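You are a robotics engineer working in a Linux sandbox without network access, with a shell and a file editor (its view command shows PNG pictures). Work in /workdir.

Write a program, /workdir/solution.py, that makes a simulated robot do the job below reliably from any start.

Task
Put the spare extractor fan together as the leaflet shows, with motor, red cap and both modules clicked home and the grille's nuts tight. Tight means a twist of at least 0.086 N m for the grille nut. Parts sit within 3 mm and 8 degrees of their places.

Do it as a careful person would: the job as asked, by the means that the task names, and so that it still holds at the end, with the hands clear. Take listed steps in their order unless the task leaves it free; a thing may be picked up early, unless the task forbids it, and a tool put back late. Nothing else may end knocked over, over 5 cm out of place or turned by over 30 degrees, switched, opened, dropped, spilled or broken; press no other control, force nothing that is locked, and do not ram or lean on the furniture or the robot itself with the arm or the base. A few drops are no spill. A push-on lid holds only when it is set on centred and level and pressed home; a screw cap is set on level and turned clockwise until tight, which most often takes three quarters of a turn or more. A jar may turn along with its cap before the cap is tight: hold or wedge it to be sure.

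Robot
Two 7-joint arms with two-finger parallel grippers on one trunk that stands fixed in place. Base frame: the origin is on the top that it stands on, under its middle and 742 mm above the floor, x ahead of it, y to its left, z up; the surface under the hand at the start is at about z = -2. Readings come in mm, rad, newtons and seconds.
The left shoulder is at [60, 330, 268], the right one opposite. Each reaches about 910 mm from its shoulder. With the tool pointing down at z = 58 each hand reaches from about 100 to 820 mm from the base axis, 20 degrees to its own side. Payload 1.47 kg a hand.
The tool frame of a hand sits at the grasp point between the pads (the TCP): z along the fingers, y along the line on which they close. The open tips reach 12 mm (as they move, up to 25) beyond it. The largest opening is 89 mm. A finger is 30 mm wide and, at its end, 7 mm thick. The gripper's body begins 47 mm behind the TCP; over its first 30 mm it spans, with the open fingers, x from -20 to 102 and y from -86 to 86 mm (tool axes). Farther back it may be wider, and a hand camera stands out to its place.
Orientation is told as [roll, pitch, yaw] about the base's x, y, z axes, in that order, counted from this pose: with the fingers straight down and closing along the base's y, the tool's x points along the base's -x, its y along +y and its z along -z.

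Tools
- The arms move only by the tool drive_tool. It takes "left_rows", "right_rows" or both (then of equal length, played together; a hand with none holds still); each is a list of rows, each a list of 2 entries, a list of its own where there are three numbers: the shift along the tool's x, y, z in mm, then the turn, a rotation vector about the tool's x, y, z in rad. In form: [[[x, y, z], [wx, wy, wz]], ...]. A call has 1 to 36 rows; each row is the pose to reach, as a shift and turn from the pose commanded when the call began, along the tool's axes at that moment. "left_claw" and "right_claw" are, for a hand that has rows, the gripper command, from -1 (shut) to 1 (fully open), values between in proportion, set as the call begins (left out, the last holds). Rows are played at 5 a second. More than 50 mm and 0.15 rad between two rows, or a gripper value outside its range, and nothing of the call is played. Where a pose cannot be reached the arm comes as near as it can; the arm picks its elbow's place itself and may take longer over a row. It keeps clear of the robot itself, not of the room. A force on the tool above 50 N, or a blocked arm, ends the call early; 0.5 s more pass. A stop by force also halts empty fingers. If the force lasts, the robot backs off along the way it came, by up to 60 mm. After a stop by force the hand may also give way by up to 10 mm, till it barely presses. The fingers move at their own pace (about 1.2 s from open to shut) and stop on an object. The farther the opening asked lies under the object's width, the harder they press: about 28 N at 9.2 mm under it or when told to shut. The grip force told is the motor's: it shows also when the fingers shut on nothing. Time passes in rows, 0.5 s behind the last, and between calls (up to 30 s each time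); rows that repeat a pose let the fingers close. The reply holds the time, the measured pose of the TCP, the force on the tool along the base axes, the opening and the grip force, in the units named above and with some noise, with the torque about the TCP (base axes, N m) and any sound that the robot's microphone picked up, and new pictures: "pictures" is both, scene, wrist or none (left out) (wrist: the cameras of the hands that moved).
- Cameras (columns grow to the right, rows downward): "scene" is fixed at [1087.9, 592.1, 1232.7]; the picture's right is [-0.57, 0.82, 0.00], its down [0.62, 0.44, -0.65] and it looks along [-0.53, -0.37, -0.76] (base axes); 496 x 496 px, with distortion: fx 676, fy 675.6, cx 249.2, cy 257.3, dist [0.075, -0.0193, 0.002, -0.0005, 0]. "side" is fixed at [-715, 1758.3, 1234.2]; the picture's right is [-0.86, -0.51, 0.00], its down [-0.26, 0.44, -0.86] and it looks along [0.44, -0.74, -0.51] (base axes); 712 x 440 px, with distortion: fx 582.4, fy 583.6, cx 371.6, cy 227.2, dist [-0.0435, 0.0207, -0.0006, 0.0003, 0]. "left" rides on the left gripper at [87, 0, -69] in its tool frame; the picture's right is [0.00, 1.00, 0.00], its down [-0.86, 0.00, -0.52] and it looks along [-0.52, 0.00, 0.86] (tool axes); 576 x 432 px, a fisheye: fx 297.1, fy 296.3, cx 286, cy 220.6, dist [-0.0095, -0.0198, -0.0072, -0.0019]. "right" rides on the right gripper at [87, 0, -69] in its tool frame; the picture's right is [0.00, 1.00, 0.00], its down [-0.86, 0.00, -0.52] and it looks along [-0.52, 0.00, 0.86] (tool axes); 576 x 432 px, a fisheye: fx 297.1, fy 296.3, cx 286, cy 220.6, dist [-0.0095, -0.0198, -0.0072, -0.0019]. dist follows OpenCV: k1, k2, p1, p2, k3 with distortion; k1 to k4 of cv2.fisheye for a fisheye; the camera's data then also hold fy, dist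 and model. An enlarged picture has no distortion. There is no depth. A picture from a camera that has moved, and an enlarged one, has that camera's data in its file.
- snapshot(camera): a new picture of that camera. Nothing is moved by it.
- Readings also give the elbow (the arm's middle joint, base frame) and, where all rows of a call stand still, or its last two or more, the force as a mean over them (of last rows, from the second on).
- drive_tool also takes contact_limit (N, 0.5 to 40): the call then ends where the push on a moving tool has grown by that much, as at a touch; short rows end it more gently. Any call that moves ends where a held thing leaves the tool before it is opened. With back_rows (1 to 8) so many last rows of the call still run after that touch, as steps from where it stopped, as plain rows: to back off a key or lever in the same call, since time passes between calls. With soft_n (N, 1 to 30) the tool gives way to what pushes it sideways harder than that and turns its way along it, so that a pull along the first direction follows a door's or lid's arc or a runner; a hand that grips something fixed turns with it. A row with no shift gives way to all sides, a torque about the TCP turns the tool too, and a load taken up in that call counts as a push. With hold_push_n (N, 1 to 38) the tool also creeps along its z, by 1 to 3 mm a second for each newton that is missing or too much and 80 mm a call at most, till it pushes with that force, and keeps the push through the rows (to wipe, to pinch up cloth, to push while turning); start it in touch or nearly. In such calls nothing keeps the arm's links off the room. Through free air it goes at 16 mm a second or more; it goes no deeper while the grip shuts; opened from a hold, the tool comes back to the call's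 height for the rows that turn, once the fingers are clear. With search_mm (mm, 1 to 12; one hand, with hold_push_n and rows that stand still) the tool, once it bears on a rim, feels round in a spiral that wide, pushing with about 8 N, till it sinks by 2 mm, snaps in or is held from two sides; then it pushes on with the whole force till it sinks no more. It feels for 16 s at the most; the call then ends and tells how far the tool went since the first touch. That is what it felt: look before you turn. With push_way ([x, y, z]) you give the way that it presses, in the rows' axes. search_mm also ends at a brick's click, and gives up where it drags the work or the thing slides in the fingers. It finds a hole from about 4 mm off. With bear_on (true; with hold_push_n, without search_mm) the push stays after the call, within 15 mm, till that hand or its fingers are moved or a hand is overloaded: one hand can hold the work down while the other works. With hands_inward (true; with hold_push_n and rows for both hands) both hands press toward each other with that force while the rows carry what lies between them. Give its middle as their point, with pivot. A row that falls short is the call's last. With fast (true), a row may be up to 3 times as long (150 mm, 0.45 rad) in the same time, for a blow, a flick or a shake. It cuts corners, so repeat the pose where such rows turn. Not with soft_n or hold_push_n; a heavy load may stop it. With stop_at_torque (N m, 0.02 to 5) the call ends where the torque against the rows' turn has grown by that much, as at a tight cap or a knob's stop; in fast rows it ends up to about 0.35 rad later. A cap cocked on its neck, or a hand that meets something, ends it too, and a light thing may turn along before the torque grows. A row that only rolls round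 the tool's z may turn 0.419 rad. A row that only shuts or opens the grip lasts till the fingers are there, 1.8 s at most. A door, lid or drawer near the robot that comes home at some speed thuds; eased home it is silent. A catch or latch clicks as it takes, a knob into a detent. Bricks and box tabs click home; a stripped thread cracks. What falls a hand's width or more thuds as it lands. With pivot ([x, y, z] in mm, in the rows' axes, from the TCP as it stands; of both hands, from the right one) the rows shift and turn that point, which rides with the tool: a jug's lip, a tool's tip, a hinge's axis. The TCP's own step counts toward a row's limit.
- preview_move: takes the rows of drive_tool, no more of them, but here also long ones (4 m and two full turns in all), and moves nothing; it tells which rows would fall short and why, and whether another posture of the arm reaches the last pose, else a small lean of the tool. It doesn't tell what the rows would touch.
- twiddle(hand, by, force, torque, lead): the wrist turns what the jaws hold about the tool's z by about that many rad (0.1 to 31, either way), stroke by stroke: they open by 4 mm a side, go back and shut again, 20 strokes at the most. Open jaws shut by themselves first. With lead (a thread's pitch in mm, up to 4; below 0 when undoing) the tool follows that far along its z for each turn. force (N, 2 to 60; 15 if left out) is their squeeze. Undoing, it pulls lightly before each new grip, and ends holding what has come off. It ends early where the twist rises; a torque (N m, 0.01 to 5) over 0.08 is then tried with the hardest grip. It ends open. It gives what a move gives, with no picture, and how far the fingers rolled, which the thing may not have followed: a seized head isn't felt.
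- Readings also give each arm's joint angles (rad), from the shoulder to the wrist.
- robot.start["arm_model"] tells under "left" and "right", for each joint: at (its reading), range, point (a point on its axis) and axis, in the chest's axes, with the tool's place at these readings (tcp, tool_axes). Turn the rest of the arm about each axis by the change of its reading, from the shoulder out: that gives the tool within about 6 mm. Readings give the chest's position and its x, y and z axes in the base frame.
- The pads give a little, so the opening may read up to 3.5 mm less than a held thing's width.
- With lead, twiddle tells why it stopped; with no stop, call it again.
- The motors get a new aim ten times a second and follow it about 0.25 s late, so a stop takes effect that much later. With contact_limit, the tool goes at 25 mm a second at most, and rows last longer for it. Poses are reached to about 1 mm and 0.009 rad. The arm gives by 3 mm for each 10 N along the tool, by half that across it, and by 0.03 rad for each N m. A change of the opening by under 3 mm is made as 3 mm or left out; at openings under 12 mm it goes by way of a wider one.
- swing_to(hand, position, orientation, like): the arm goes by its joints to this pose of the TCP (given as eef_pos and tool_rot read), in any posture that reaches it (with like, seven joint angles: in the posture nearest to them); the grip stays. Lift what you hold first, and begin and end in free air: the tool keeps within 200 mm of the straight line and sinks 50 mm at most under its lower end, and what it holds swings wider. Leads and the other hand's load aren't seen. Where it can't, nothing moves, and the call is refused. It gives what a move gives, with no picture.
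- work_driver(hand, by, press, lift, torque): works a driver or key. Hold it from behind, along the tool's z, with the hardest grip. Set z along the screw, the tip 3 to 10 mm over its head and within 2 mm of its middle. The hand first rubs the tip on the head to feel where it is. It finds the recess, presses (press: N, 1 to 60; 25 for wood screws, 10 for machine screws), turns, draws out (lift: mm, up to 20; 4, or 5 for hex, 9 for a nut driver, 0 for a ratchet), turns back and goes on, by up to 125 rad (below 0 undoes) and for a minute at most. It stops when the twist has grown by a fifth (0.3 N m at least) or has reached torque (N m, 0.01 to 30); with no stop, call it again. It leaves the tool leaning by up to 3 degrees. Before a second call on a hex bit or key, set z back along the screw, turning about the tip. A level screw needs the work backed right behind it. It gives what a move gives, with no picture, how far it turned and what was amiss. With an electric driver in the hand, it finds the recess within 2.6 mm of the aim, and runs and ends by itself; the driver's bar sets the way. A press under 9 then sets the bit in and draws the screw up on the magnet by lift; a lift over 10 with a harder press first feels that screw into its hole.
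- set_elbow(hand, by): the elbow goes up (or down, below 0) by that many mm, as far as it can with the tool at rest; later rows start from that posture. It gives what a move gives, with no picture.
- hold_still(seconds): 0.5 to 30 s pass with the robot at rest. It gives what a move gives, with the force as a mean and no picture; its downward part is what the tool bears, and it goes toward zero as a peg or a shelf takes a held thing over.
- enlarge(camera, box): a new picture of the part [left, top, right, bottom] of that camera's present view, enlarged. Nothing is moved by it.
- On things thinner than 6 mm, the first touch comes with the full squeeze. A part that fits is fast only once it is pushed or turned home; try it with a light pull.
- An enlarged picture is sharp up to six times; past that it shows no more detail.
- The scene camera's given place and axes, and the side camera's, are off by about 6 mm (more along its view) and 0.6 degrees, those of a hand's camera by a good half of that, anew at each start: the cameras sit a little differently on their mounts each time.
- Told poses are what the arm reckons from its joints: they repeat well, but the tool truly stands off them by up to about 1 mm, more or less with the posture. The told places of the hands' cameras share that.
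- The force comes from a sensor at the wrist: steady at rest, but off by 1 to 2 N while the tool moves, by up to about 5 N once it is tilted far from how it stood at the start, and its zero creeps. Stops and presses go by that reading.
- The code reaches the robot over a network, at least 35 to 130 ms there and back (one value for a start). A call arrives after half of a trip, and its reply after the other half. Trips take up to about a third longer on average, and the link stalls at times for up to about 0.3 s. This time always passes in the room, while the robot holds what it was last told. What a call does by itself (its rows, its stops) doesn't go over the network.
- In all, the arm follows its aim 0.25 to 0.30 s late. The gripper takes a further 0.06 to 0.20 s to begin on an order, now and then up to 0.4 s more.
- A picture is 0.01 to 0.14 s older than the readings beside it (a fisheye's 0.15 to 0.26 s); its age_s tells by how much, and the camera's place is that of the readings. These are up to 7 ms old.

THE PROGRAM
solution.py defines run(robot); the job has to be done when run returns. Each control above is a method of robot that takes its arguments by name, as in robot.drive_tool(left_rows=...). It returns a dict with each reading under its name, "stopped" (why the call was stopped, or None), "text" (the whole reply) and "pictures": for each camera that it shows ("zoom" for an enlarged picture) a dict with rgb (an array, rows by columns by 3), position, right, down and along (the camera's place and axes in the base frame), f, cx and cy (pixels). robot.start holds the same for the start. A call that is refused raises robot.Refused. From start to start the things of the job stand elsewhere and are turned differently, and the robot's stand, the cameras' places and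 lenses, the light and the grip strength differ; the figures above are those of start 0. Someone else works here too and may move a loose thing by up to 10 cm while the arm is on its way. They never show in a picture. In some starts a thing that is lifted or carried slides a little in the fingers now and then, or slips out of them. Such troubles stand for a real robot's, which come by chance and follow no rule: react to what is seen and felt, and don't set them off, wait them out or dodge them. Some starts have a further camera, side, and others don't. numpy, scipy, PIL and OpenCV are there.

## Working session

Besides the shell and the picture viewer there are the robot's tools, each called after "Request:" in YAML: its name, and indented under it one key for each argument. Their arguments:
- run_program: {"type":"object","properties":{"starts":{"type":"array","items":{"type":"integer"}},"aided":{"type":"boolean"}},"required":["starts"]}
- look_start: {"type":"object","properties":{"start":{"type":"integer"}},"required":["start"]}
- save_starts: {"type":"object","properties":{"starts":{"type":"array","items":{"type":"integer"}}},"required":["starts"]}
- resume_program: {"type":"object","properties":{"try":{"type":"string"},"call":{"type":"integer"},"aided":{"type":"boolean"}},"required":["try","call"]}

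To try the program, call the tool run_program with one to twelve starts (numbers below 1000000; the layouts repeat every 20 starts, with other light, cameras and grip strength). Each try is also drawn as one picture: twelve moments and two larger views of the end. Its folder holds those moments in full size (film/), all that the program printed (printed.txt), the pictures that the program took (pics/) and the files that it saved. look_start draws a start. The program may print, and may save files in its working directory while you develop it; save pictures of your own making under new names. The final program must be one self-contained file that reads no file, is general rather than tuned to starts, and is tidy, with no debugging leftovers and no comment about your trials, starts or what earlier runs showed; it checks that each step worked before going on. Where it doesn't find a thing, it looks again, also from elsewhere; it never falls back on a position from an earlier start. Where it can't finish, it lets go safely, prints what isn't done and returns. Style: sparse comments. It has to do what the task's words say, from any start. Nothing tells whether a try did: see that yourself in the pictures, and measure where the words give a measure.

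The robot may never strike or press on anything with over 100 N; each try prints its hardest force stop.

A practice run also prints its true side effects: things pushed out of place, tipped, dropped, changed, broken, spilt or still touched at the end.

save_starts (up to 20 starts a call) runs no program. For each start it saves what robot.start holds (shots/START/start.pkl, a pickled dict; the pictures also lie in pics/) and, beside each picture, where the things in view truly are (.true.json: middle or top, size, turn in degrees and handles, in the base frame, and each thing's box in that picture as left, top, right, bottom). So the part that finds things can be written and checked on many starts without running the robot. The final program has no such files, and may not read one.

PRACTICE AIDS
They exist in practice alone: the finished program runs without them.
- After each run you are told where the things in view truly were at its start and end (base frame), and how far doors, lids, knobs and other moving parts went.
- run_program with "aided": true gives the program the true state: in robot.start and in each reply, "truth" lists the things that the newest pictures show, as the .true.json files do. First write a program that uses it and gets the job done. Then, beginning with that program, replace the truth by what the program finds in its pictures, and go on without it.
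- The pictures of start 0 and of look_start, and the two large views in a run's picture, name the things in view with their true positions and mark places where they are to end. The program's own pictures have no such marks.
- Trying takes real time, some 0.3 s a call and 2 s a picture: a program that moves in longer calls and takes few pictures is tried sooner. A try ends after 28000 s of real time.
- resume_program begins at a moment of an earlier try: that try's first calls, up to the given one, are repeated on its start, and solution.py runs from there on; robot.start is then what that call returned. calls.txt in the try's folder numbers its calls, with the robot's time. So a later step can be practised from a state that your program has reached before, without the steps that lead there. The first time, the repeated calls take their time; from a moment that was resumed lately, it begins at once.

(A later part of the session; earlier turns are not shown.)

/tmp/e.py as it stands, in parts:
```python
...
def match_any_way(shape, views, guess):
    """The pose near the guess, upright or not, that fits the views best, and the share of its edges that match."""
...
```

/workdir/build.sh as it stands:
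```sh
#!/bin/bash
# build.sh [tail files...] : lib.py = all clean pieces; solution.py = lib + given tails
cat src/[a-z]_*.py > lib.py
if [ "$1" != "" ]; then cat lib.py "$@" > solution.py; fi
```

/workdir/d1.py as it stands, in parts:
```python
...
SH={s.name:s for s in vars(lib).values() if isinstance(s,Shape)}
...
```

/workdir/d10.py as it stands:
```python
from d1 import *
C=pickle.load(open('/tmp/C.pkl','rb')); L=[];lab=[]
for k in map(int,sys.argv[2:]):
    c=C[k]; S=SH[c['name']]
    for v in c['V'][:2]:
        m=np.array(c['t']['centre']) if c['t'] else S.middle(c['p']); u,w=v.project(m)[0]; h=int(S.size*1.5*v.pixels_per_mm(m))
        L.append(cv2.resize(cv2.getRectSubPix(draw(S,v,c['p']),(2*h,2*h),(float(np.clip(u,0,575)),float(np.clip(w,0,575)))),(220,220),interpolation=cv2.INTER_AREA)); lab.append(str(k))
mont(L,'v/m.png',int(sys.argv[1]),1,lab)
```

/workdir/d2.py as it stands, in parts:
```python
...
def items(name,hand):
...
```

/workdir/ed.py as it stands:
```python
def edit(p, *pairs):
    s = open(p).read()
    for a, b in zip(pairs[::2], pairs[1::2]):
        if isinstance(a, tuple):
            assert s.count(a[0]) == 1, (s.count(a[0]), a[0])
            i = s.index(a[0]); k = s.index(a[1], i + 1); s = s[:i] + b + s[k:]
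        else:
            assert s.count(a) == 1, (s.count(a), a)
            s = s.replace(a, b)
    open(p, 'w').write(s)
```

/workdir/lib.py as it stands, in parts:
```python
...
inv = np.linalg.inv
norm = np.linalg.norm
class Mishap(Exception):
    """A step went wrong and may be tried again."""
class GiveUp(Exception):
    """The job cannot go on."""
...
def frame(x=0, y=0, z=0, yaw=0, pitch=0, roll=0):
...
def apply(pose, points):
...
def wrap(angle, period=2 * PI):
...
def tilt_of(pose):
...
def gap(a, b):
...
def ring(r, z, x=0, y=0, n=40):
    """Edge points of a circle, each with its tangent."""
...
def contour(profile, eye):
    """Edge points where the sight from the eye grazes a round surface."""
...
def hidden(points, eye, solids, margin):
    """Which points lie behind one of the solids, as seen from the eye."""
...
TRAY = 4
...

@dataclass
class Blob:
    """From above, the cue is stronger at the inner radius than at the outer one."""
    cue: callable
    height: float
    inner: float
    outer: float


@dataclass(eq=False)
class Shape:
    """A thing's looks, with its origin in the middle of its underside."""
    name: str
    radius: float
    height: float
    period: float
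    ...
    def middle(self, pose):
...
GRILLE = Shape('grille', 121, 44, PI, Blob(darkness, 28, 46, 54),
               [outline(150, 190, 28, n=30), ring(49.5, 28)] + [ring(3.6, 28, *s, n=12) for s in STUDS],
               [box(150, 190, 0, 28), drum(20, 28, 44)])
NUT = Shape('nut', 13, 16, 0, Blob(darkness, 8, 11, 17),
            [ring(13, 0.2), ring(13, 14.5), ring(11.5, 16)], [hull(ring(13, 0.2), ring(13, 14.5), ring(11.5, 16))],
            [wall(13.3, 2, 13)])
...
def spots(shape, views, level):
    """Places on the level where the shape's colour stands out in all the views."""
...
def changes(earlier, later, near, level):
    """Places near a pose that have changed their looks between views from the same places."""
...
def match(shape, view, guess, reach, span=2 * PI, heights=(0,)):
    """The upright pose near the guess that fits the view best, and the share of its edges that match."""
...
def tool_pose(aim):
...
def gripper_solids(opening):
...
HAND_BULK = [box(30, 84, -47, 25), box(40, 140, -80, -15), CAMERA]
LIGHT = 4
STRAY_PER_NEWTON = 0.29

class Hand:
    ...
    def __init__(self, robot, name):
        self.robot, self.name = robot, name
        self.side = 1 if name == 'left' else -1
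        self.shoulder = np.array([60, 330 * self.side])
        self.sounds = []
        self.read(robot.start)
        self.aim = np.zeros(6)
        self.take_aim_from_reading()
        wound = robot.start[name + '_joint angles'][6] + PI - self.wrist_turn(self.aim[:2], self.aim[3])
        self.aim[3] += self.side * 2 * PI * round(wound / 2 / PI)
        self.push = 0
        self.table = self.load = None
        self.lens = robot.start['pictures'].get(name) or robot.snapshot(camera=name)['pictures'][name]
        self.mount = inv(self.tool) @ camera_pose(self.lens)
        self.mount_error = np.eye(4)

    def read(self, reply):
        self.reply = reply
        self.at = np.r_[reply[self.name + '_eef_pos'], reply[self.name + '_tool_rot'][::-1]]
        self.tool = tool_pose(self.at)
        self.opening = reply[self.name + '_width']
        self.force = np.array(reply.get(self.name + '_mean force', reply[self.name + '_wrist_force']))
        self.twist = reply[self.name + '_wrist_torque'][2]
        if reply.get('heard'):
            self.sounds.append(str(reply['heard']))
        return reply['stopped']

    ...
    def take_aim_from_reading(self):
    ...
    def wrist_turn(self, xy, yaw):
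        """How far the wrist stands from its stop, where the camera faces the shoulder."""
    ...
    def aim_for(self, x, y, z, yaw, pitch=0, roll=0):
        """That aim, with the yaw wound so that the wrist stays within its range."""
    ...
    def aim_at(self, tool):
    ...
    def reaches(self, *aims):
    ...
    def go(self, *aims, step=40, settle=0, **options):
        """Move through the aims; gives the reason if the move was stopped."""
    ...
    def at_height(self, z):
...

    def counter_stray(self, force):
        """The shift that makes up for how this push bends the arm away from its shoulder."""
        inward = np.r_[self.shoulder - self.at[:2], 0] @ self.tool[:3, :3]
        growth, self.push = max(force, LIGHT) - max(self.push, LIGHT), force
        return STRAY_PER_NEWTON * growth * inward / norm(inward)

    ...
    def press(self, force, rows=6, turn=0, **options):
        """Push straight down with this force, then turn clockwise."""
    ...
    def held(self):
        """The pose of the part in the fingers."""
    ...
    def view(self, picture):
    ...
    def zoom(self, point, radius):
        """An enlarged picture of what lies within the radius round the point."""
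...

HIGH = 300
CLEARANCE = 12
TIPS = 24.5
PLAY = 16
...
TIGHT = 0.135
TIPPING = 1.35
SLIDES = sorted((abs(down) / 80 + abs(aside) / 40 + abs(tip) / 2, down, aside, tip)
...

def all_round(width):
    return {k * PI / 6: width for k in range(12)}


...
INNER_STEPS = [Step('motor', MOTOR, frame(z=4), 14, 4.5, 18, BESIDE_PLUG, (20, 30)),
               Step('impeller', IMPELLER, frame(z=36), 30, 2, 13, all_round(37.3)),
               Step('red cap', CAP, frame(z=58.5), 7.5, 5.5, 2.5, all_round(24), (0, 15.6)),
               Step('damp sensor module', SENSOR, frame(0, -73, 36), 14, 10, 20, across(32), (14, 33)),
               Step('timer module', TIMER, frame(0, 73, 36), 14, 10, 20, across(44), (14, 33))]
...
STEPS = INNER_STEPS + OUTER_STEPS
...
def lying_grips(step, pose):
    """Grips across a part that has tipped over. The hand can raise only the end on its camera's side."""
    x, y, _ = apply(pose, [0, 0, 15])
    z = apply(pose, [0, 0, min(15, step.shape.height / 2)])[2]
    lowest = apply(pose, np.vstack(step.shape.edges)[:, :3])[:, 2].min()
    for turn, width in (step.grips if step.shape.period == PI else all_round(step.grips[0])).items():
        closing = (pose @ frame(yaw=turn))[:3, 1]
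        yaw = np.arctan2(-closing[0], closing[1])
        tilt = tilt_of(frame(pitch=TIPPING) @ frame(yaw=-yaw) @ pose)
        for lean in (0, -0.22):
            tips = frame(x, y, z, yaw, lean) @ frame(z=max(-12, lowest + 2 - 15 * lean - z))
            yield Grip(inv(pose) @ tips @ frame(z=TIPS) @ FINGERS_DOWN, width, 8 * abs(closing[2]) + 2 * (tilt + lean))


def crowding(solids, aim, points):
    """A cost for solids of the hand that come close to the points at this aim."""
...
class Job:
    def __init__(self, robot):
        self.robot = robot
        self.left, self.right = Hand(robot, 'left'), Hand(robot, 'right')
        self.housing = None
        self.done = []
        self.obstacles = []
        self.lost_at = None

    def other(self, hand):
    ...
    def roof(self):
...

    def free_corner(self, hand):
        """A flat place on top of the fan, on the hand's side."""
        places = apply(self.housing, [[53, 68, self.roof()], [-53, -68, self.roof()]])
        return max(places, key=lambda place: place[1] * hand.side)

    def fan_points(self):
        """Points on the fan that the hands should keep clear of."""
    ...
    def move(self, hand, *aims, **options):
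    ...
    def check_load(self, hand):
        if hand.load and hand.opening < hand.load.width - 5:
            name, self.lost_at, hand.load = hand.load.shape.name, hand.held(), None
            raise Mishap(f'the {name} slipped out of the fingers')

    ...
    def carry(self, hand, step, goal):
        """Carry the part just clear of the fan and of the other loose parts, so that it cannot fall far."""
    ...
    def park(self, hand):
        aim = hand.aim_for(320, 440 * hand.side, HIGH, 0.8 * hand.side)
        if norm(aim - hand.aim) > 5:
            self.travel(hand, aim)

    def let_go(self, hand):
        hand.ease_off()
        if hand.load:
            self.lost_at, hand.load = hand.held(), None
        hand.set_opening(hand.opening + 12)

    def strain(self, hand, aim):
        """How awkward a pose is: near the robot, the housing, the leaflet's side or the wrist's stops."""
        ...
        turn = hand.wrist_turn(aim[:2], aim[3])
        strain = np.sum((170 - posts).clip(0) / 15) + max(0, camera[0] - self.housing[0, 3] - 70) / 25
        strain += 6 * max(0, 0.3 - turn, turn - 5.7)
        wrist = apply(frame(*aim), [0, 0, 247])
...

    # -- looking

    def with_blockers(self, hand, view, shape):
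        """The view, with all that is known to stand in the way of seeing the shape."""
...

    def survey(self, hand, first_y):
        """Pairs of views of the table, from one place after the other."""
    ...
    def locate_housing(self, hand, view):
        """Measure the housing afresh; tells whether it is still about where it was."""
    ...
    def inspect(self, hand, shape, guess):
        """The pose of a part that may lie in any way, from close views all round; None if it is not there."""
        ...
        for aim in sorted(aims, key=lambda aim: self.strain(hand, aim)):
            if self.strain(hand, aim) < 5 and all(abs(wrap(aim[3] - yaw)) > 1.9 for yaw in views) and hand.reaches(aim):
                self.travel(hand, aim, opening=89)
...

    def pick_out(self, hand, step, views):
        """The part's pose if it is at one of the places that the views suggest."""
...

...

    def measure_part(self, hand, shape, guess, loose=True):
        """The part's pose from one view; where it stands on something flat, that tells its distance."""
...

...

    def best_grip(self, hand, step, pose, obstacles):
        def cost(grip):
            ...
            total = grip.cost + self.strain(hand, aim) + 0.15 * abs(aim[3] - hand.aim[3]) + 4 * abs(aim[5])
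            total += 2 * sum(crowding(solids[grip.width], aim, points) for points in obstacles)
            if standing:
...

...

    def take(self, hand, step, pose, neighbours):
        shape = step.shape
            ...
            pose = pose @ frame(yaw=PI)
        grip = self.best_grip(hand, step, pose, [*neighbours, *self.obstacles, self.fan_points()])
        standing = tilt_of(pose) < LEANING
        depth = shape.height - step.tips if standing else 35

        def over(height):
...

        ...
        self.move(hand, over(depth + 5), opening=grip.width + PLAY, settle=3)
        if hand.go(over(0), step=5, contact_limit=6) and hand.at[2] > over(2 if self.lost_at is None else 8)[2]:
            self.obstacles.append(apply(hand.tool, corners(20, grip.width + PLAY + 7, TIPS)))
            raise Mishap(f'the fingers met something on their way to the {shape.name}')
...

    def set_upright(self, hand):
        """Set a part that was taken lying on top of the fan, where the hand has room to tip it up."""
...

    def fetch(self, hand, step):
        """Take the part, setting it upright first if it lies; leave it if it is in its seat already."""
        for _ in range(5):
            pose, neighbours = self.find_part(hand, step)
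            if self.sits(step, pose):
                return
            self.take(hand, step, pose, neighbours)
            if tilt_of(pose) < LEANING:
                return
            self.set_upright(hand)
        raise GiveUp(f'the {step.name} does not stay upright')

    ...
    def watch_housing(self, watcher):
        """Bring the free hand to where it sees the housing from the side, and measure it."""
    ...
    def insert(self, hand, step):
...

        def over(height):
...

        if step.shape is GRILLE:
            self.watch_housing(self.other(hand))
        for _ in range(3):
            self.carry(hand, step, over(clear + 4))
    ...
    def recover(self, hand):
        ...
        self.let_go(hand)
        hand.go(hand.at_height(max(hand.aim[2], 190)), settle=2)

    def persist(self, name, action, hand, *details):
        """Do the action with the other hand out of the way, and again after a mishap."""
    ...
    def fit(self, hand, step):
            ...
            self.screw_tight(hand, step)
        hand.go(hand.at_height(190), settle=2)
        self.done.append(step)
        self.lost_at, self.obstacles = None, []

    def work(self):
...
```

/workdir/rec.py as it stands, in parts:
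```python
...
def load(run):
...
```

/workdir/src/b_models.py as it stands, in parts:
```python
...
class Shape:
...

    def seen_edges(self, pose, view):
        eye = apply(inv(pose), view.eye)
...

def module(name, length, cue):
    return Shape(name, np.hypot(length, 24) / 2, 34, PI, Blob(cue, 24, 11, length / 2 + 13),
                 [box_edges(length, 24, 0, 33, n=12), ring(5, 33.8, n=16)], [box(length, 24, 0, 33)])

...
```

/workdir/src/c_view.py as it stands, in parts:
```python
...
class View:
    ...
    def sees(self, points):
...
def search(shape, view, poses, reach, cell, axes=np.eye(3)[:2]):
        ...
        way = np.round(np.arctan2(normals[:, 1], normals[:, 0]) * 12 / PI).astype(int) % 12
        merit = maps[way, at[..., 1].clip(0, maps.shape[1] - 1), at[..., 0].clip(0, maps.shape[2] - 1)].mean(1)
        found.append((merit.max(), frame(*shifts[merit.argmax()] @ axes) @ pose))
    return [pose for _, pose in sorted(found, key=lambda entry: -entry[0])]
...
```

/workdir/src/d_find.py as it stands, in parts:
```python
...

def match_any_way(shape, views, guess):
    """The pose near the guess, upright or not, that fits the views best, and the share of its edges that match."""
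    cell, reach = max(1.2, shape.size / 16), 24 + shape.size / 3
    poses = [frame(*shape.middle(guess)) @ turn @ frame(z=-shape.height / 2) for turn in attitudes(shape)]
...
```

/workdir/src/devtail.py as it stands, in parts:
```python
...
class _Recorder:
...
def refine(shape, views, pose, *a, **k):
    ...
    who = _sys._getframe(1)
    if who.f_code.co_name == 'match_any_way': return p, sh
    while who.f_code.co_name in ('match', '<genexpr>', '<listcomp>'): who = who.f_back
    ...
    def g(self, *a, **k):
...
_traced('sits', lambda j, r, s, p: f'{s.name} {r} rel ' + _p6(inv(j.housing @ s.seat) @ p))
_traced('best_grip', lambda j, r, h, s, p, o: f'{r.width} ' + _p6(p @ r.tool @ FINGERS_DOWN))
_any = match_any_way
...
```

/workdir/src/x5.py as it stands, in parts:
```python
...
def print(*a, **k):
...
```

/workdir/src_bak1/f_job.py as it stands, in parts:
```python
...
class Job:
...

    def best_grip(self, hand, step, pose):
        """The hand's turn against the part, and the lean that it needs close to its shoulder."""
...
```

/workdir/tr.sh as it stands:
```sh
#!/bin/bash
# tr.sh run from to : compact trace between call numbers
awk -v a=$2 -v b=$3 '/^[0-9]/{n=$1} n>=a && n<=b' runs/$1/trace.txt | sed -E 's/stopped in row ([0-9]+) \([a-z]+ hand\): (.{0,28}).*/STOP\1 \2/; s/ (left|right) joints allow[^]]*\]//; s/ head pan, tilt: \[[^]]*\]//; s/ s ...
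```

```bash
cd /workdir && sed -i "s|^''', \"sorted(found, key=lambda|''')\nedit('src/c_view.py', \"sorted(found, key=lambda|" /tmp/e.py && python3 /tmp/e.py && ./build.sh; cat > d13.py <<'EOF'
from d1 import *
from multiprocessing import Pool
cv2.setNumThreads(1)
C=pickle.load(open('/tmp/C.pkl','rb'))
def f(k):
    c=C[k]; t=time.process_time(); p,sh=match_any_way(SH[c['name']],c['V'],c['p0']); return p,sh,time.process_time()-t
ks=[k for k,c in enumerate(C) if c['t'] or c['sh']>0.38]
for k,(p,sh,t) in zip(ks,Pool(2).map(f,ks,1)): C[k].update(p=p,sh=sh,cpu=t)
pickle.dump(C,open('/tmp/C.pkl','wb'))
for name,S in SH.items():
    if name=='housing': continue
    print(name,'cpu',round(max(c.get('cpu',0) for c in C if c['name']==name)))
    print('  true:',*[f"{k}:{len(c['V'])}v e{norm(S.middle(c['p'])-c['t']['centre']):.0f} t{c['t']['tilt']}/{np.degrees(tilt_of(c['p'])):.0f} {c['sh']:.2f} |" for k,c in enumerate(C) if c['name']==name and c['t']])
    print('  false:',*sorted([f"{c['sh']:.2f}#{k}" for k,c in enumerate(C) if c['name']==name and not c['t']])[::-1][:6])
EOF
OMP_NUM_THREADS=1 python3 d13.py
```

```text
motor cpu 6
  true: 38:2v e4 t90/90 0.83 | 39:2v e3 t0/0 0.93 | 51:2v e2 t0/0 0.96 | 78:3v e51 t90/121 0.48 | 82:3v e68 t107/65 0.29 |
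  false: 0.39#9 0.39#2 0.37#35 0.37#32 0.36#4 0.36#33
impeller cpu 5
  true: 15:3v e1 t0/0 0.89 | 16:3v e1 t0/0 0.88 | 17:3v e1 t0/0 0.88 | 18:3v e1 t0/0 0.88 | 84:2v e2 t15/15 0.89 | 85:2v e0 t15/15 0.89 | 86:3v e1 t15/15 0.86 | 87:3v e0 t15/15 0.87 |
  false: 0.25#52
red cap cpu 5
  true: 19:2v e1 t0/1 0.70 |
  false: 0.32#53
timer module cpu 24
  true: 24:3v e1 t90/91 0.79 | 25:3v e2 t90/89 0.79 | 55:2v e1 t0/0 0.96 | 56:2v e0 t0/0 0.95 | 91:2v e1 t180/179 0.94 |
  false: 0.78#90 0.71#26
damp sensor module cpu 31
  true: 20:2v e1 t48/47 0.88 | 21:2v e1 t55/54 0.90 | 22:3v e0 t180/179 0.87 | 54:2v e58 t27/85 0.64 | 89:3v e2 t90/89 0.88 |
  false: 0.72#88 0.62#23
grille cpu 8
  true: 27:2v e1 t20/21 0.89 | 28:2v e6 t21/25 0.48 | 40:2v e1 t7/6 0.92 | 41:2v e1 t7/6 0.92 | 42:2v e1 t7/6 0.93 | 57:2v e1 t4/4 0.89 | 58:2v e1 t4/4 0.89 | 59:2v e1 t4/4 0.89 | 60:2v e1 t4/4 0.88 | 92:2v e2 t3/3 0.93 | 93:2v e1 t3/3 0.92 | 94:2v e1 t3/3 0.92 |
  false: 0.33#29
nut cpu 9
  true: 43:2v e66 t7/133 0.47 | 48:2v e1 t7/7 0.92 | 61:2v e1 t87/87 0.87 | 62:2v e43 t87/75 0.00 | 66:2v e1 t87/88 0.88 | 67:2v e1 t87/89 0.83 | 98:2v e31 t0/110 0.50 | 99:2v e2 t0/5 0.58 | 100:2v e2 t0/1 0.64 | 101:2v e1 t0/1 0.68 | 103:2v e51 t91/165 0.00 | 113:2v e2 t0/0 0.65 |
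  false: 0.64#70 0.64#49 0.60#46 0.60#106 0.58#102 0.57#110
```

```bash
cd /workdir && python3 - <<'EOF'
s=open('d10.py').read().replace("m=np.array(c['t']['centre']) if c['t'] else S.middle(c['p'])","m=S.middle(c['p'])")
open('d10.py','w').write(s)
EOF
python3 d10.py 6 90 26 88 23 54 43 70 49 62
```

```text
(no output)
```

View /workdir/v/m.png

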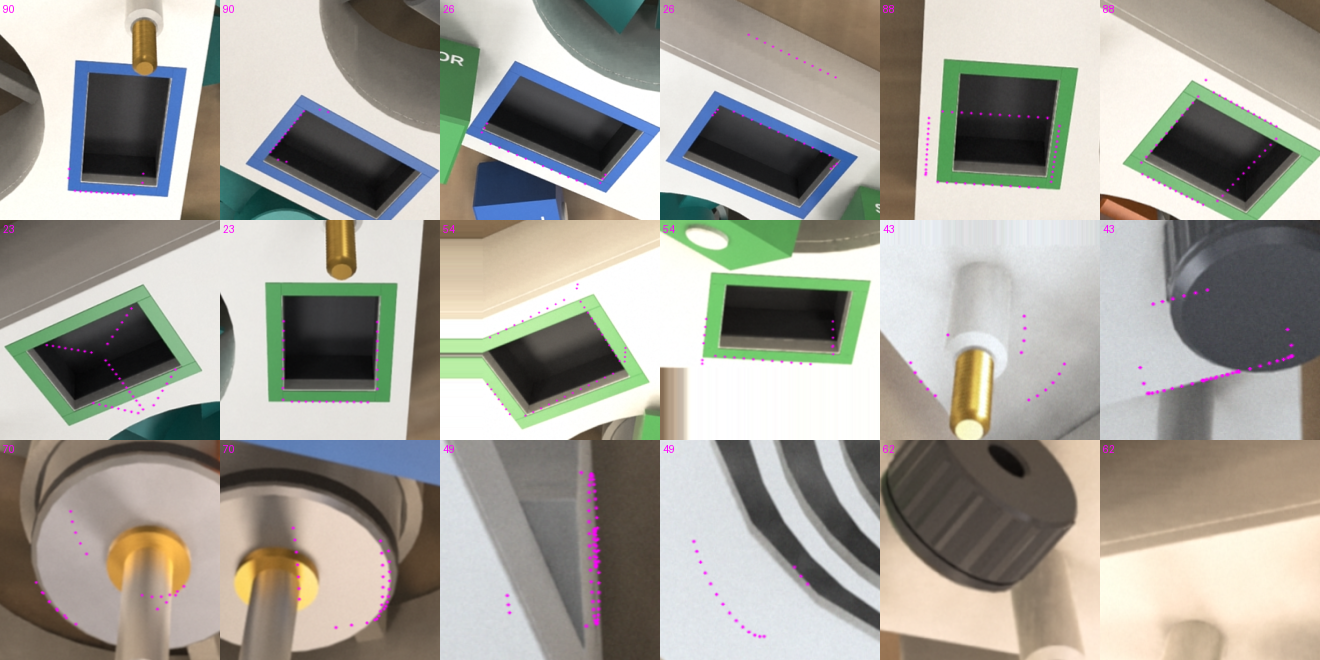

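```bash
cd /workdir && cat > /tmp/e.py <<'EOF'
from ed import edit
edit('src/b_models.py', ('    def seen_edges(', '\n\ndef module('), '''    def facing_edges(self, pose, view):
        eye = apply(inv(pose), view.eye)
        edges = np.vstack(self.edges + [contour(profile, eye) for profile in self.profiles])
        return edges[~hidden(edges[:, :3], eye, self.solids, -0.15)]

    def seen_edges(self, pose, view):
        edges = self.facing_edges(pose, view)
        return edges[view.sees(apply(pose, edges[:, :3]))]
''')
edit('src/c_view.py', "found.append((merit.max(), frame(", "found.append((merit.max() * np.sqrt(shown), frame(",
"        merit = maps[way,", "        shown = len(edges) / len(shape.facing_edges(pose, view))\n        merit = maps[way,")
edit('src/d_find.py', ("    counts = [len(shape.seen_edges(pose, view)) + 1", "\n\ndef match_any_way"), '''    seen = np.array([len(shape.seen_edges(pose, view)) for view in views])
    expected = 0.7 * seen.sum() + 0.3 * sum(len(shape.facing_edges(pose, view)) for view in views)
    return seen @ shares - 0.4 * expected, seen @ shares / expected, pose
''')
EOF
python3 /tmp/e.py && ./build.sh; OMP_NUM_THREADS=1 python3 d13.py
```

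```text
motor cpu 6
  true: 38:2v e4 t90/90 0.83 | 39:2v e3 t0/0 0.93 | 51:2v e2 t0/0 0.96 | 78:3v e51 t90/121 0.26 | 82:3v e62 t107/88 0.29 |
  false: 0.38#9 0.37#35 0.37#32 0.36#4 0.36#33 0.35#83
impeller cpu 5
  true: 15:3v e1 t0/0 0.87 | 16:3v e1 t0/0 0.88 | 17:3v e1 t0/0 0.87 | 18:3v e1 t0/0 0.88 | 84:2v e2 t15/15 0.87 | 85:2v e0 t15/15 0.89 | 86:3v e1 t15/15 0.85 | 87:3v e0 t15/15 0.86 |
  false: 0.25#52
red cap cpu 5
  true: 19:2v e1 t0/1 0.70 |
  false: 0.32#53
timer module cpu 23
  true: 24:3v e1 t90/91 0.79 | 25:3v e2 t90/89 0.79 | 55:2v e1 t0/0 0.96 | 56:2v e0 t0/0 0.95 | 91:2v e1 t180/179 0.94 |
  false: 0.50#90 0.48#26
damp sensor module cpu 33
  true: 20:2v e1 t48/47 0.84 | 21:2v e1 t55/54 0.89 | 22:3v e0 t180/179 0.86 | 54:2v e55 t27/52 0.37 | 89:3v e2 t90/89 0.88 |
  false: 0.53#88 0.45#23
grille cpu 8
  true: 27:2v e1 t20/21 0.88 | 28:2v e1 t21/21 0.86 | 40:2v e1 t7/6 0.91 | 41:2v e1 t7/6 0.92 | 42:2v e1 t7/6 0.92 | 57:2v e1 t4/4 0.89 | 58:2v e1 t4/4 0.89 | 59:2v e1 t4/4 0.89 | 60:2v e1 t4/4 0.88 | 92:2v e2 t3/3 0.93 | 93:2v e1 t3/3 0.92 | 94:2v e1 t3/3 0.92 |
  false: 0.33#29
nut cpu 8
  true: 43:2v e20 t7/125 0.48 | 48:2v e1 t7/7 0.92 | 61:2v e1 t87/87 0.86 | 62:2v e17 t87/133 0.52 | 66:2v e1 t87/88 0.86 | 67:2v e1 t87/89 0.82 | 98:2v e31 t0/110 0.50 | 99:2v e2 t0/5 0.58 | 100:2v e2 t0/1 0.64 | 101:2v e1 t0/1 0.68 | 103:2v e50 t91/15 0.31 | 113:2v e2 t0/0 0.65 |
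  false: 0.56#46 0.55#77 0.53#76 0.53#49 0.52#73 0.51#96
```

```bash
cd /workdir && for s in 1 3 6 8; do python3 sm.py 021_start$s | grep -A1 "grille:" | head -7 | cut -c1-230; echo; done
```

```text
[1082] grille: p.94 | G[0,0,-145] m.91 m.91 m.98 m.97 l.91 
!! Trying the grille again: TEST drop at 0.3. recover: 
[1100] grille: h.64 h.64 i.89(f705 t21) | G[17,-12,18] m.92 m.91 m.88 m.88 l.91 | h.92 l.93 l.98 STOP@1127(force on the tool changed by a) p4:/3N h=20.1 p8:20.0/7N p8s:17.6/8N l.31 l.29 l.35 l.32 l.35 l.43 l.70 l.25 l.25 l.30 l.42
!! Trying the grille again: the grille did not go in. recover: STOP@1154(force on the tool changed by a) p2:/1N 
[1159] grille: h.64 h.64 i.41(f786 t25) i.33(f787 t26) 
!! Trying the grille again: the right hand was stopped: out of reach. recover: 
[1183] grille: 

[292] grille: p.46 p.86 | G[0,0,-124] m.84 m.83 m.87 m.87 l.86 l.67 l.65 
!! Trying the grille again: TEST drop at 0.8. recover: 
[311] grille: h.29 h.26 i.92(f49 t6) | G[4,5,-135] m.89 m.89 m.91 m.91 l.93 | h.33 h.33 
[332] find_housing: 
--
[338] grille: h.28 h.26 i.92(f59 t6) | G[4,5,-134] m.89 m.89 m.89 m.90 l.94 | h.38 h.32 
[359] find_housing: 

[710] grille: p.84 | G[0,0,-156] m.82 m.82 m.87 m.87 l.88 THUD(-2N z158.3) 
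!! Trying the grille again: TEST drop at 0.3. recover: 
[728] grille: h.55 h.55 i.89(f326 t4) | G[3,-2,19] m.88 m.89 m.95 m.95 l.93 | h.50 h.50 
[749] find_housing: f.67 h.57 h.58 
--
[787] grille: h.51 h.51 i.88(f350 t4) | G[3,-2,19] m.88 m.86 m.93 m.93 l.90 | h.58 h.57 
[808] find_housing: f.66 h.59 h.59 

[1110] grille: p.91 | G[0,0,-157] m.89 m.89 m.96 m.96 l.94 THUD(-1N z159.4) 
!! Trying the grille again: TEST drop at 0.0. recover: 
[1128] grille: h.80 i.88(f1660 t3) | G[-2,1,-160] m.88 m.87 m.95 m.94 l.95 | 
!! Trying the grille again: the left hand was stopped: out of reach. recover: STOP@1151(force on the tool changed by a) p2:/1N 
[1156] grille: h.78 i.92(f1667 t3) | G[-2,1,-159] m.88 m.87 m.94 m.94 l.42 l.37 l.45 l.43 l.38 l.33 l.13 l.47 l.45 l.32 l.25 l.21 l.44 l.36 l.32 l.27 l.38 l.41 l.30 l.25 l.25 l.44 l.38 l.22 l.23 l.33 l.38 l.24 l.19 l.15 l.22 l.18 
!! Trying the grille again: the grille does not sit right in the fingers. recover: STOP@1178(force on the tool changed by a) p2:/0N 
[1182] grille: h.80 i.90(f2261 t3) | G[-2,1,-159] m.87 m.87 m.93 m.93 l.97 | 
```

```bash
cd /workdir && cat > a2.py <<'EOF'
import pickle,sys,numpy as np
np.set_printoptions(precision=1,suppress=True,linewidth=200)
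for run in sys.argv[1:]:
    st,log=pickle.load(open(f'runs/{run}/log.pkl','rb')); o=[]
    for h in('left','right'):
        Q=np.array([r[h+'_joint angles'] for _,_,r in log if h+'_joint angles' in r]); E=np.array([r[h+'_elbow'] for _,_,r in log if h+'_elbow' in r])
        o.append(f"{h[0]} elbow>{E[:,2].min():.0f} q4<{Q[:,3].max():.2f} |q5|<{abs(Q[:,4]).max():.1f} q6>{Q[:,5].min():.1f} |q7|<{abs(Q[:,6]).max():.2f}")
    print(run,*o)
EOF
python3 a2.py $(cd runs; ls -d 019* 023*); ./tr.sh 021_start1 1172 1184 170; python3 -c "
import pickle
st,log=pickle.load(open('runs/021_start1/log.pkl','rb'))
for k in range(1160,1184):
    r=log[k][2]
    if 'right_elbow' in r: print(k+1,r['right_joint angles'],r['right_elbow'])"
```

```text
019_start21 l elbow>436 q4<2.97 |q5|<0.5 q6>0.4 |q7|<3.06 r elbow>467 q4<3.14 |q5|<0.5 q6>0.5 |q7|<3.01
019_start22 l elbow>425 q4<3.13 |q5|<1.2 q6>0.5 |q7|<2.59 r elbow>514 q4<2.41 |q5|<0.3 q6>1.5 |q7|<2.44
019_start23 l elbow>458 q4<3.16 |q5|<0.4 q6>0.5 |q7|<2.85 r elbow>353 q4<3.14 |q5|<1.1 q6>0.5 |q7|<3.06
019_start25 l elbow>360 q4<3.15 |q5|<1.3 q6>0.5 |q7|<2.60 r elbow>324 q4<3.05 |q5|<1.3 q6>0.5 |q7|<3.07
019_start26 l elbow>326 q4<3.08 |q5|<0.8 q6>0.5 |q7|<2.72 r elbow>466 q4<3.10 |q5|<0.7 q6>0.4 |q7|<3.00
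019_start27 l elbow>450 q4<3.04 |q5|<0.5 q6>0.4 |q7|<2.81 r elbow>418 q4<3.15 |q5|<0.7 q6>0.5 |q7|<3.05
019_start31 l elbow>457 q4<3.14 |q5|<0.8 q6>0.5 |q7|<2.86 r elbow>477 q4<3.13 |q5|<0.6 q6>0.4 |q7|<3.01
019_start33 l elbow>471 q4<3.15 |q5|<0.5 q6>0.4 |q7|<2.79 r elbow>439 q4<3.13 |q5|<0.6 q6>0.4 |q7|<3.03
023_start10 l elbow>254 q4<2.95 |q5|<1.2 q6>0.4 |q7|<2.65 r elbow>475 q4<3.13 |q5|<0.5 q6>0.4 |q7|<2.98
023_start13 l elbow>471 q4<3.14 |q5|<0.5 q6>0.4 |q7|<2.67 r elbow>455 q4<3.11 |q5|<0.6 q6>0.4 |q7|<3.02
023_start15 l elbow>197 q4<3.10 |q5|<1.5 q6>0.5 |q7|<2.41 r elbow>455 q4<3.05 |q5|<0.6 q6>0.4 |q7|<3.01
023_start17 l elbow>477 q4<3.14 |q5|<0.4 q6>0.4 |q7|<2.78 r elbow>347 q4<3.16 |q5|<1.2 q6>0.5 |q7|<2.96
1172 R r22 claw=1.0 > 240.1 -267.3 178.9 | 0.002 -0.002 2.096 F 0.37 0.87 -0.54 w 88.7 hardest press of base, trunk or arm so far: 56 N
1174 preview every row
1175 R r22 claw=1.0 > 239.6 -128.4 179.3 | 0.004 -0.002 -2.096 F 0.3 0.98 -0.41 w 88.7 hardest press of base, trunk or arm so far: 56 N
1177 preview every row
1178 R r22 claw=1.0 > 120.2 -198.2 178.6 | 0.002 -0.005 -0.003 F 0.59 1.14 -0.55 w 88.7 hardest press of base, trunk or arm so far: 56 N
    fit 787 inspect grille 268.2 -223.2 20.0 24.9 -7.8 -88.4 tilt 26 cpu 11 0.33
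1180 preview every row
1181 R r10 claw=1.0 > 119.8 -197.9 180.0 | 0.002 -0.005 -0.003 F 0.6 1.3 -0.3 w 88.7 right hand out of reach, approached as far as the arm can: row 1 (row 1: the arm woul
!! Trying the grille again: the right hand was stopped: out of reach.
== recover right
1182 R r1 claw=1.0 > 119.8 -197.9 179.9 | 0.002 -0.005 -0.003 F 0.56 1.3 -0.35 w 88.7 hardest press of base, trunk or arm so far: 56 N
1183 R r3 > 119.8 -198.4 181.2 | 0.002 -0.005 -0.003 F 0.5 1.2 -0.3 w 88.7 right hand out of reach, approached as far as the arm can: row 1 (row 1: the arm would meet the
== fit right grille
1184 R r12 claw=1.0 > 119.9 -198.4 181.1 | 0.002 -0.005 -0.003 F 0.5 1.3 -0.3 Tz 0.03 w 88.7 right hand out of reach, approached as far as the arm can: row 1 (row 1: the 
!! Trying the grille again: the right hand was stopped: out of reach.
== recover right
1162 [1.094, -0.812, -0.71, 2.292, -0.368, 1.651, -2.367] [6.1, -509.9, 499.0]
1165 [1.157, -0.864, -0.45, 2.815, -0.368, 1.164, -2.14] [4.1, -514.9, 493.9]
1169 [0.838, -0.23, -0.211, 2.428, -0.058, 0.941, -0.38] [57.1, -350.1, 564.9]
1172 [0.288, -1.089, 0.042, 2.951, 0.04, 1.281, 1.342] [-166.0, -395.0, 450.1]
1175 [1.016, -0.679, -0.162, 2.763, -0.12, 1.056, -0.096] [-9.0, -457.0, 529.0]
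1178 [2.051, -1.681, -0.597, 2.969, -0.62, 1.822, -1.189] [222.8, -578.9, 279.1]
1181 [2.053, -1.679, -0.592, 2.967, -0.616, 1.824, -1.187] [223.0, -579.0, 280.2]
1182 [2.053, -1.679, -0.593, 2.967, -0.616, 1.824, -1.187] [223.0, -579.0, 280.2]
1183 [2.054, -1.676, -0.588, 2.964, -0.611, 1.824, -1.187] [222.9, -578.0, 280.9]
1184 [2.054, -1.676, -0.588, 2.964, -0.613, 1.824, -1.187] [222.9, -578.0, 280.9]
```

```bash
cd /workdir && python3 -c "
import pickle
st,log=pickle.load(open('runs/023_start15/log.pkl','rb'))
p=0
for k in range(len(log)):
    r=log[k][2]
    if 'left_elbow' in r and abs(r['left_elbow'][2]-p)>60: p=r['left_elbow'][2]; print(k+1,r['left_eef_pos'],r['left_tool_rot'],[round(v,1) for v in r['left_joint angles']],r['left_elbow'])"; grep -m1 "^1181 " runs/021_start1/trace.txt | cut -c100-500
```

```text
1 [319.4, 440.2, 300.2] [0.0, 0.002, 0.799] [0.7, -1.0, -0.7, 2.4, -0.5, 1.6, -2.1] [-93.8, 491.9, 465.0]
29 [349.9, 26.9, 219.5] [-0.002, 0.002, 0.098] [1.2, -0.2, -0.4, 2.2, -0.1, 1.1, -2.2] [78.9, 339.1, 565.0]
44 [334.3, 299.9, 299.4] [-0.002, 0.176, 0.197] [1.3, -0.9, -0.8, 2.3, -0.5, 1.7, -2.2] [33.1, 545.1, 471.9]
57 [333.9, 26.6, 100.5] [-0.001, -0.007, 0.55] [1.7, 0.0, -0.9, 2.4, -0.0, 0.7, -1.7] [95.1, 289.1, 561.1]
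81 [334.9, 300.2, 299.6] [-0.002, 0.184, 0.189] [1.3, -1.0, -0.8, 2.3, -0.5, 1.7, -2.2] [42.1, 552.0, 466.0]
93 [336.5, 27.4, 111.8] [0.003, 0.005, 1.122] [2.3, -0.2, -1.5, 2.4, -0.3, 0.8, -1.0] [131.1, 330.0, 556.8]
105 [335.1, 160.0, 300.0] [0.0, 0.18, -0.249] [2.0, -1.0, -1.0, 2.1, -0.6, 1.8, -2.1] [200.0, 519.0, 450.1]
111 [257.6, 320.3, 174.4] [0.005, 0.115, 1.042] [1.0, -1.4, -0.8, 2.8, -0.7, 1.6, -1.3] [-62.1, 592.0, 339.0]
119 [335.8, 28.7, 102.5] [0.0, 0.115, 0.928] [2.4, -1.0, -1.5, 2.4, -1.0, 1.1, -0.7] [269.0, 455.1, 439.1]
141 [335.0, 300.6, 300.0] [0.002, 0.178, 0.192] [1.8, -1.4, -0.8, 2.2, -0.8, 2.1, -1.8] [166.0, 598.2, 342.0]
147 [388.2, 273.4, 66.8] [0.0, 0.002, 0.201] [1.7, -1.7, -1.4, 2.6, -1.5, 1.8, -1.8] [146.0, 614.0, 241.1]
153 [344.9, -46.1, 102.8] [0.0, 0.003, 0.159] [2.8, -1.4, -1.4, 2.1, -1.4, 1.6, -1.2] [348.1, 379.0, 324.0]
191 [242.5, 386.3, 191.9] [0.004, -0.005, 1.765] [1.0, -1.8, -0.8, 2.8, -0.8, 2.0, -0.6] [-59.0, 603.0, 252.9]
199 [325.1, 99.5, 104.2] [0.004, 0.003, 1.73] [2.2, -1.3, -1.4, 2.5, -1.2, 1.5, 0.2] [268.0, 522.0, 360.0]
220 [319.1, 439.0, 300.2] [0.0, -0.002, 0.806] [1.8, -1.8, -0.5, 2.2, -1.0, 2.6, -1.2] [162.0, 607.0, 234.0]
248 [319.5, 439.3, 300.7] [0.001, 0.0, 0.801] [1.1, -1.3, -0.7, 2.3, -0.8, 1.9, -1.8] [-36.1, 588.0, 382.1]
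 0.2 t 2368.4 right hand out of reach, approached as far as the arm can: row 1 (row 1: the arm would meet the robot's body; short by 31.0 mm and 0.0 rad) hardest press of base, trunk or arm so far: 56 N
```

```bash
cd /workdir && cat > /tmp/e.py <<'EOF'
from ed import edit
edit('src/e_hand.py',
"        self.reply = reply\n", "",
"        self.opening = reply[self.name + '_width']\n", "        self.joints, self.elbow = reply[self.name + '_joint angles'], reply[self.name + '_elbow']\n        self.opening = reply[self.name + '_width']\n",
"robot.start[name + '_joint angles'][6]", "self.joints[6]",
"        self.sounds = []\n        self.read(robot.start)\n", "        self.rest = np.array([320, 440 * self.side, HIGH, 0.8 * self.side, 0, 0])\n        self.sounds = []\n        self.read(robot.start)\n",
"LIGHT = 4\n", "HIGH = 300\nLIGHT = 4\n",
"    def counter_stray(self, force):", '''    def withdraw(self):
        """Lift the hand clear, and bring the arm out of a cramped or sagging posture."""
        stuck = self.go(self.at_height(max(self.aim[2] + 15, 190)), settle=2)
        if (stuck or self.joints[5] < 0) and self.at[2] > 140:
            self.aim = self.rest
            self.read(self.robot.swing_to(hand=self.name, position=list(self.rest[:3]), orientation=[0, 0, self.rest[3]],
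                                          like=list(self.robot.start[self.name + '_joint angles'])))
        elif self.elbow[2] < 450:
            self.read(self.robot.set_elbow(hand=self.name, by=520 - self.elbow[2]))
        self.take_aim_from_reading()

    def counter_stray(self, force):''')
edit('src/f_job.py', 'HIGH = 300\n', '', 'TIPPING = 1.35', 'TIPPING = 0.95', 'for lean in (0, -0.22):', 'for lean in (0, -0.15, -0.3):',
'2 * (tilt + lean))', '2 * tilt + 6 * lean)' if 0 else '3 * (tilt + lean))',
'def all_round(width):', '''@dataclass
class Notes:
    """What has been learnt about the part in work.

    home: where it stood first; lost_at: where it left the fingers; surveys: the first views from each place;
    neighbours, bumps: points on the other loose parts, and where the fingers have met something.
    """
    home: np.ndarray = None
    lost_at: np.ndarray = None
    surveys: dict = field(default_factory=dict)
    neighbours: list = field(default_factory=list)
    bumps: list = field(default_factory=list)


def all_round(width):''',
"        self.obstacles = []\n        self.lost_at = None\n", "        self.notes = Notes()\n",
"    def free_corner(self, hand):\n        \"\"\"A flat place on top of the fan, on the hand's side.\"\"\"\n        places = apply(self.housing, [[53, 68, self.roof()], [-53, -68, self.roof()]])\n        return max(places, key=lambda place: place[1] * hand.side)\n\n", "",
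"name, self.lost_at, hand.load =", "name, self.notes.lost_at, hand.load =",
"            self.lost_at, hand.load = hand.held(), None\n", "            self.notes.lost_at, hand.load = hand.held(), None\n",
"hand.aim_for(320, 440 * hand.side, HIGH, 0.8 * hand.side)", "hand.aim_for(*hand.rest)",
"    # -- looking\n", '''    def clutter(self, solids, aim):
        obstacles = [*self.notes.neighbours, *self.notes.bumps, self.fan_points()]
        return sum(crowding(solids, aim, points) for points in obstacles)

    # -- looking
''',
"            if self.strain(hand, aim) < 5 and all(abs(wrap(aim[3] - yaw)) > 1.9 for yaw in views) and hand.reaches(aim):",
"            new = all(abs(wrap(aim[3] - yaw)) > 1.9 for yaw in views)\n            if new and self.strain(hand, aim) < (5 if len(views) < 2 else 1) and hand.reaches(aim):",
("    def pick_out(self", "    def measure_part("), '''    def likely_places(self, hand, step, earlier, views):
        """Where a part that has left the fingers may lie: in its seat, on the fan or beside it."""
        places, lost_at = [self.housing @ step.seat], self.notes.lost_at
        for level in (TRAY, self.roof()):
            z = hand.table + level
            for place in spots(step.shape, views, z) + changes(earlier, views, lost_at, z):
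                off_fan = max(abs(inv(self.housing) @ place)[:2, 3] - [75, 95])
                new = all(norm((place - known)[:3, 3]) > 20 for known in places)
                if new and (off_fan > 0 if level == TRAY else off_fan < 15):
                    places.append(place)
        return sorted(places, key=lambda place: gap(place, lost_at))[:6]

    def pick_out(self, hand, step, earlier, views):
        """The part's pose if it is at one of the places that the views suggest."""
        shape = step.shape
        if self.notes.lost_at is None:
            doubtful = []
            for spot in spots(shape, views, hand.table + TRAY):
                pose, share = match(shape, hand.zoom(shape.middle(spot), shape.radius + 40), spot, 28)
                if share > 0.75:
                    return pose
                doubtful.append((-share, spot))
            places = [spot for _, spot in sorted(doubtful, key=itemgetter(0))[:3]]
        else:
            places = self.likely_places(hand, step, earlier, views)
        taken = [self.housing @ other.seat for other in self.done if other.shape is shape]
        for place in places:
            pose = self.inspect(hand, shape, place)
            if pose is not None and all(gap(pose, seat) > 15 for seat in taken):
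                return pose
        return None

    def find_part(self, hand, step):
        """The part's pose. Also notes where the other loose parts are."""
        for station, views in enumerate(self.survey(hand, 230)):
            if self.notes.lost_at is not None:
                self.locate_housing(hand, views[0])
            views = [self.with_blockers(hand, view, step.shape) for view in views]
            pose = self.pick_out(hand, step, self.notes.surveys.setdefault(station, views), views)
            if pose is not None:
                self.notes.neighbours = [apply(place, ring(other.radius, min(other.height, 35))[:, :3])
                                         for other in {s.shape for s in STEPS if s not in self.done} - {GRILLE}
                                         for place in spots(other, views, hand.table + TRAY)[:1 + (other is NUT)]
                                         if gap(place, pose) > 30]
                return pose
        raise GiveUp(f'the {step.name} was not found')

''',
"    def best_grip(self, hand, step, pose, obstacles):", "    def best_grip(self, hand, step, pose):",
"2 * sum(crowding(solids[grip.width], aim, points) for points in obstacles)", "2 * self.clutter(solids[grip.width], aim)",
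"    def take(self, hand, step, pose, neighbours):", "    def take(self, hand, step, pose):",
"        grip = self.best_grip(hand, step, pose, [*neighbours, *self.obstacles, self.fan_points()])\n",
"        if self.notes.home is None:\n            self.notes.home = pose\n        grip = self.best_grip(hand, step, pose)\n",
"over(2 if self.lost_at is None else 8)", "over(2 if self.notes.lost_at is None else 8)",
"self.obstacles.append(", "self.notes.bumps.append(",
("    def set_upright(self", "    def fetch("), '''    def set_upright(self, hand, step):
        """Tip a part that was taken lying onto its foot, at the place where it stood."""
        home, solids, aims = self.notes.home[:3, 3], gripper_solids(hand.opening + 12), []
        for turn in (1.4, -1.4, 1, -1, 1.9, -1.9):
            yaw = (turn - hand.wrist_turn(home[:2], 0)) * hand.side
            tool = min((tool_pose([0, 0, 0, yaw, pitch]) for pitch in np.linspace(0, TIPPING, 10)),
                       key=lambda tool: tilt_of(tool @ hand.load.pose))
            aims.append(hand.aim_at(frame(*home - (tool @ hand.load.pose)[:3, 3]) @ tool))
        for down in sorted(aims, key=lambda aim: self.clutter(solids, aim) + 0.1 * abs(aim[3] - hand.aim[3])):
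            near, above = (down + [0, 0, z, 0, 0, 0] for z in (50, 110))
            if hand.reaches(hand.at_height(above[2]), above, down):
                self.carry(hand, step, near)
                hand.go(down, step=3, contact_limit=3)
                hand.press(2)
                self.let_go(hand)
                self.move(hand, above, np.r_[above[:2], 220, above[3], 0, 0], step=25)
                return
        raise Mishap(f'there is no room to set the {step.name} upright')

''',
"            pose, neighbours = self.find_part(hand, step)", "            pose = self.find_part(hand, step)",
"self.take(hand, step, pose, neighbours)", "self.take(hand, step, pose)",
"self.set_upright(hand)", "self.set_upright(hand, step)",
"            self.watch_housing(self.other(hand))\n", "            if gap(hand.held(), self.housing) < 200:\n                self.carry(hand, step, hand.aim_at(self.notes.home @ inv(hand.load.pose)))\n            self.watch_housing(self.other(hand))\n",
"        hand.go(hand.at_height(max(hand.aim[2], 190)), settle=2)\n", "        hand.withdraw()\n",
"        hand.go(hand.at_height(190), settle=2)\n", "        hand.withdraw()\n",
"        self.lost_at, self.obstacles = None, []\n", "        self.notes = Notes()\n")
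edit('src/devtail.py', "lambda j, r, h, s, p, o:", "lambda j, r, h, s, p:", "== 'match_any_way'", "in ('match_any_way', 'settle') or who.f_back.f_code.co_name == 'settle'")
EOF
python3 /tmp/e.py && ./build.sh && grep -n "self.lost_at\|\.reply\|obstacles" lib.py; awk 'length>120{print FILENAME": "FNR}' lib.py
```

```text
944:        obstacles = [*self.notes.neighbours, *self.notes.bumps, self.fan_points()]
945:        return sum(crowding(solids, aim, points) for points in obstacles)
lib.py: 221
lib.py: 663
```

```bash
cd /workdir && cat > src/x7.py <<'EOF'


def _run(robot):
    job = Job(robot)
    rng = np.random.default_rng(int(abs(robot.start['left_eef_pos'][0]) * 10))
    dropped, insert, sg = set(), job.insert, standing_grips
    TEST = ('motor', 'red cap', 'damp sensor module', 'first nut')

    def grips(step):
        return [g for g in sg(step) if step in dropped or step.name not in TEST or g.cost > 4]
    globals()['standing_grips'] = grips

    def lay_first(hand, step):
        if step in dropped or step.name not in TEST:
            return insert(hand, step)
        dropped.add(step)
        home = job.notes.home[:3, 3] + [25 if step.shape is not NUT else 60, 0, 0]
        yaw = (rng.choice([1.4, 1.9, 1.1]) - hand.wrist_turn(home[:2], 0)) * hand.side
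        tool = tool_pose([0, 0, 0, yaw, 0.95])
        down = hand.aim_at(frame(*home - (tool @ hand.load.pose)[:3, 3]) @ tool)
        job.carry(hand, step, down + [0, 0, 50, 0, 0, 0])
        hand.go(down, step=3, contact_limit=3)
        job.let_go(hand)
        above = down + [0, 0, 110, 0, 0, 0]
        job.move(hand, above, np.r_[above[:2], 220, above[3], 0, 0], step=25)
        raise Mishap('TEST laid')

    job.insert = lay_first
    job.screw_tight = lambda h, s: None
    for hand in (job.right, job.left):
        job.persist('calibration', job.calibrate, hand)
    for step in STEPS[:-1]:
        if step.name == 'timer module': continue
        hand = job.left if step in INNER_STEPS else job.right
        try:
            job.persist(step.name, job.fit, hand, step)
        except GiveUp as e:
            print('GIVEUP', e)
            return
EOF
./build.sh src/devtail.py src/x7.py
```

```text
(no output)
```

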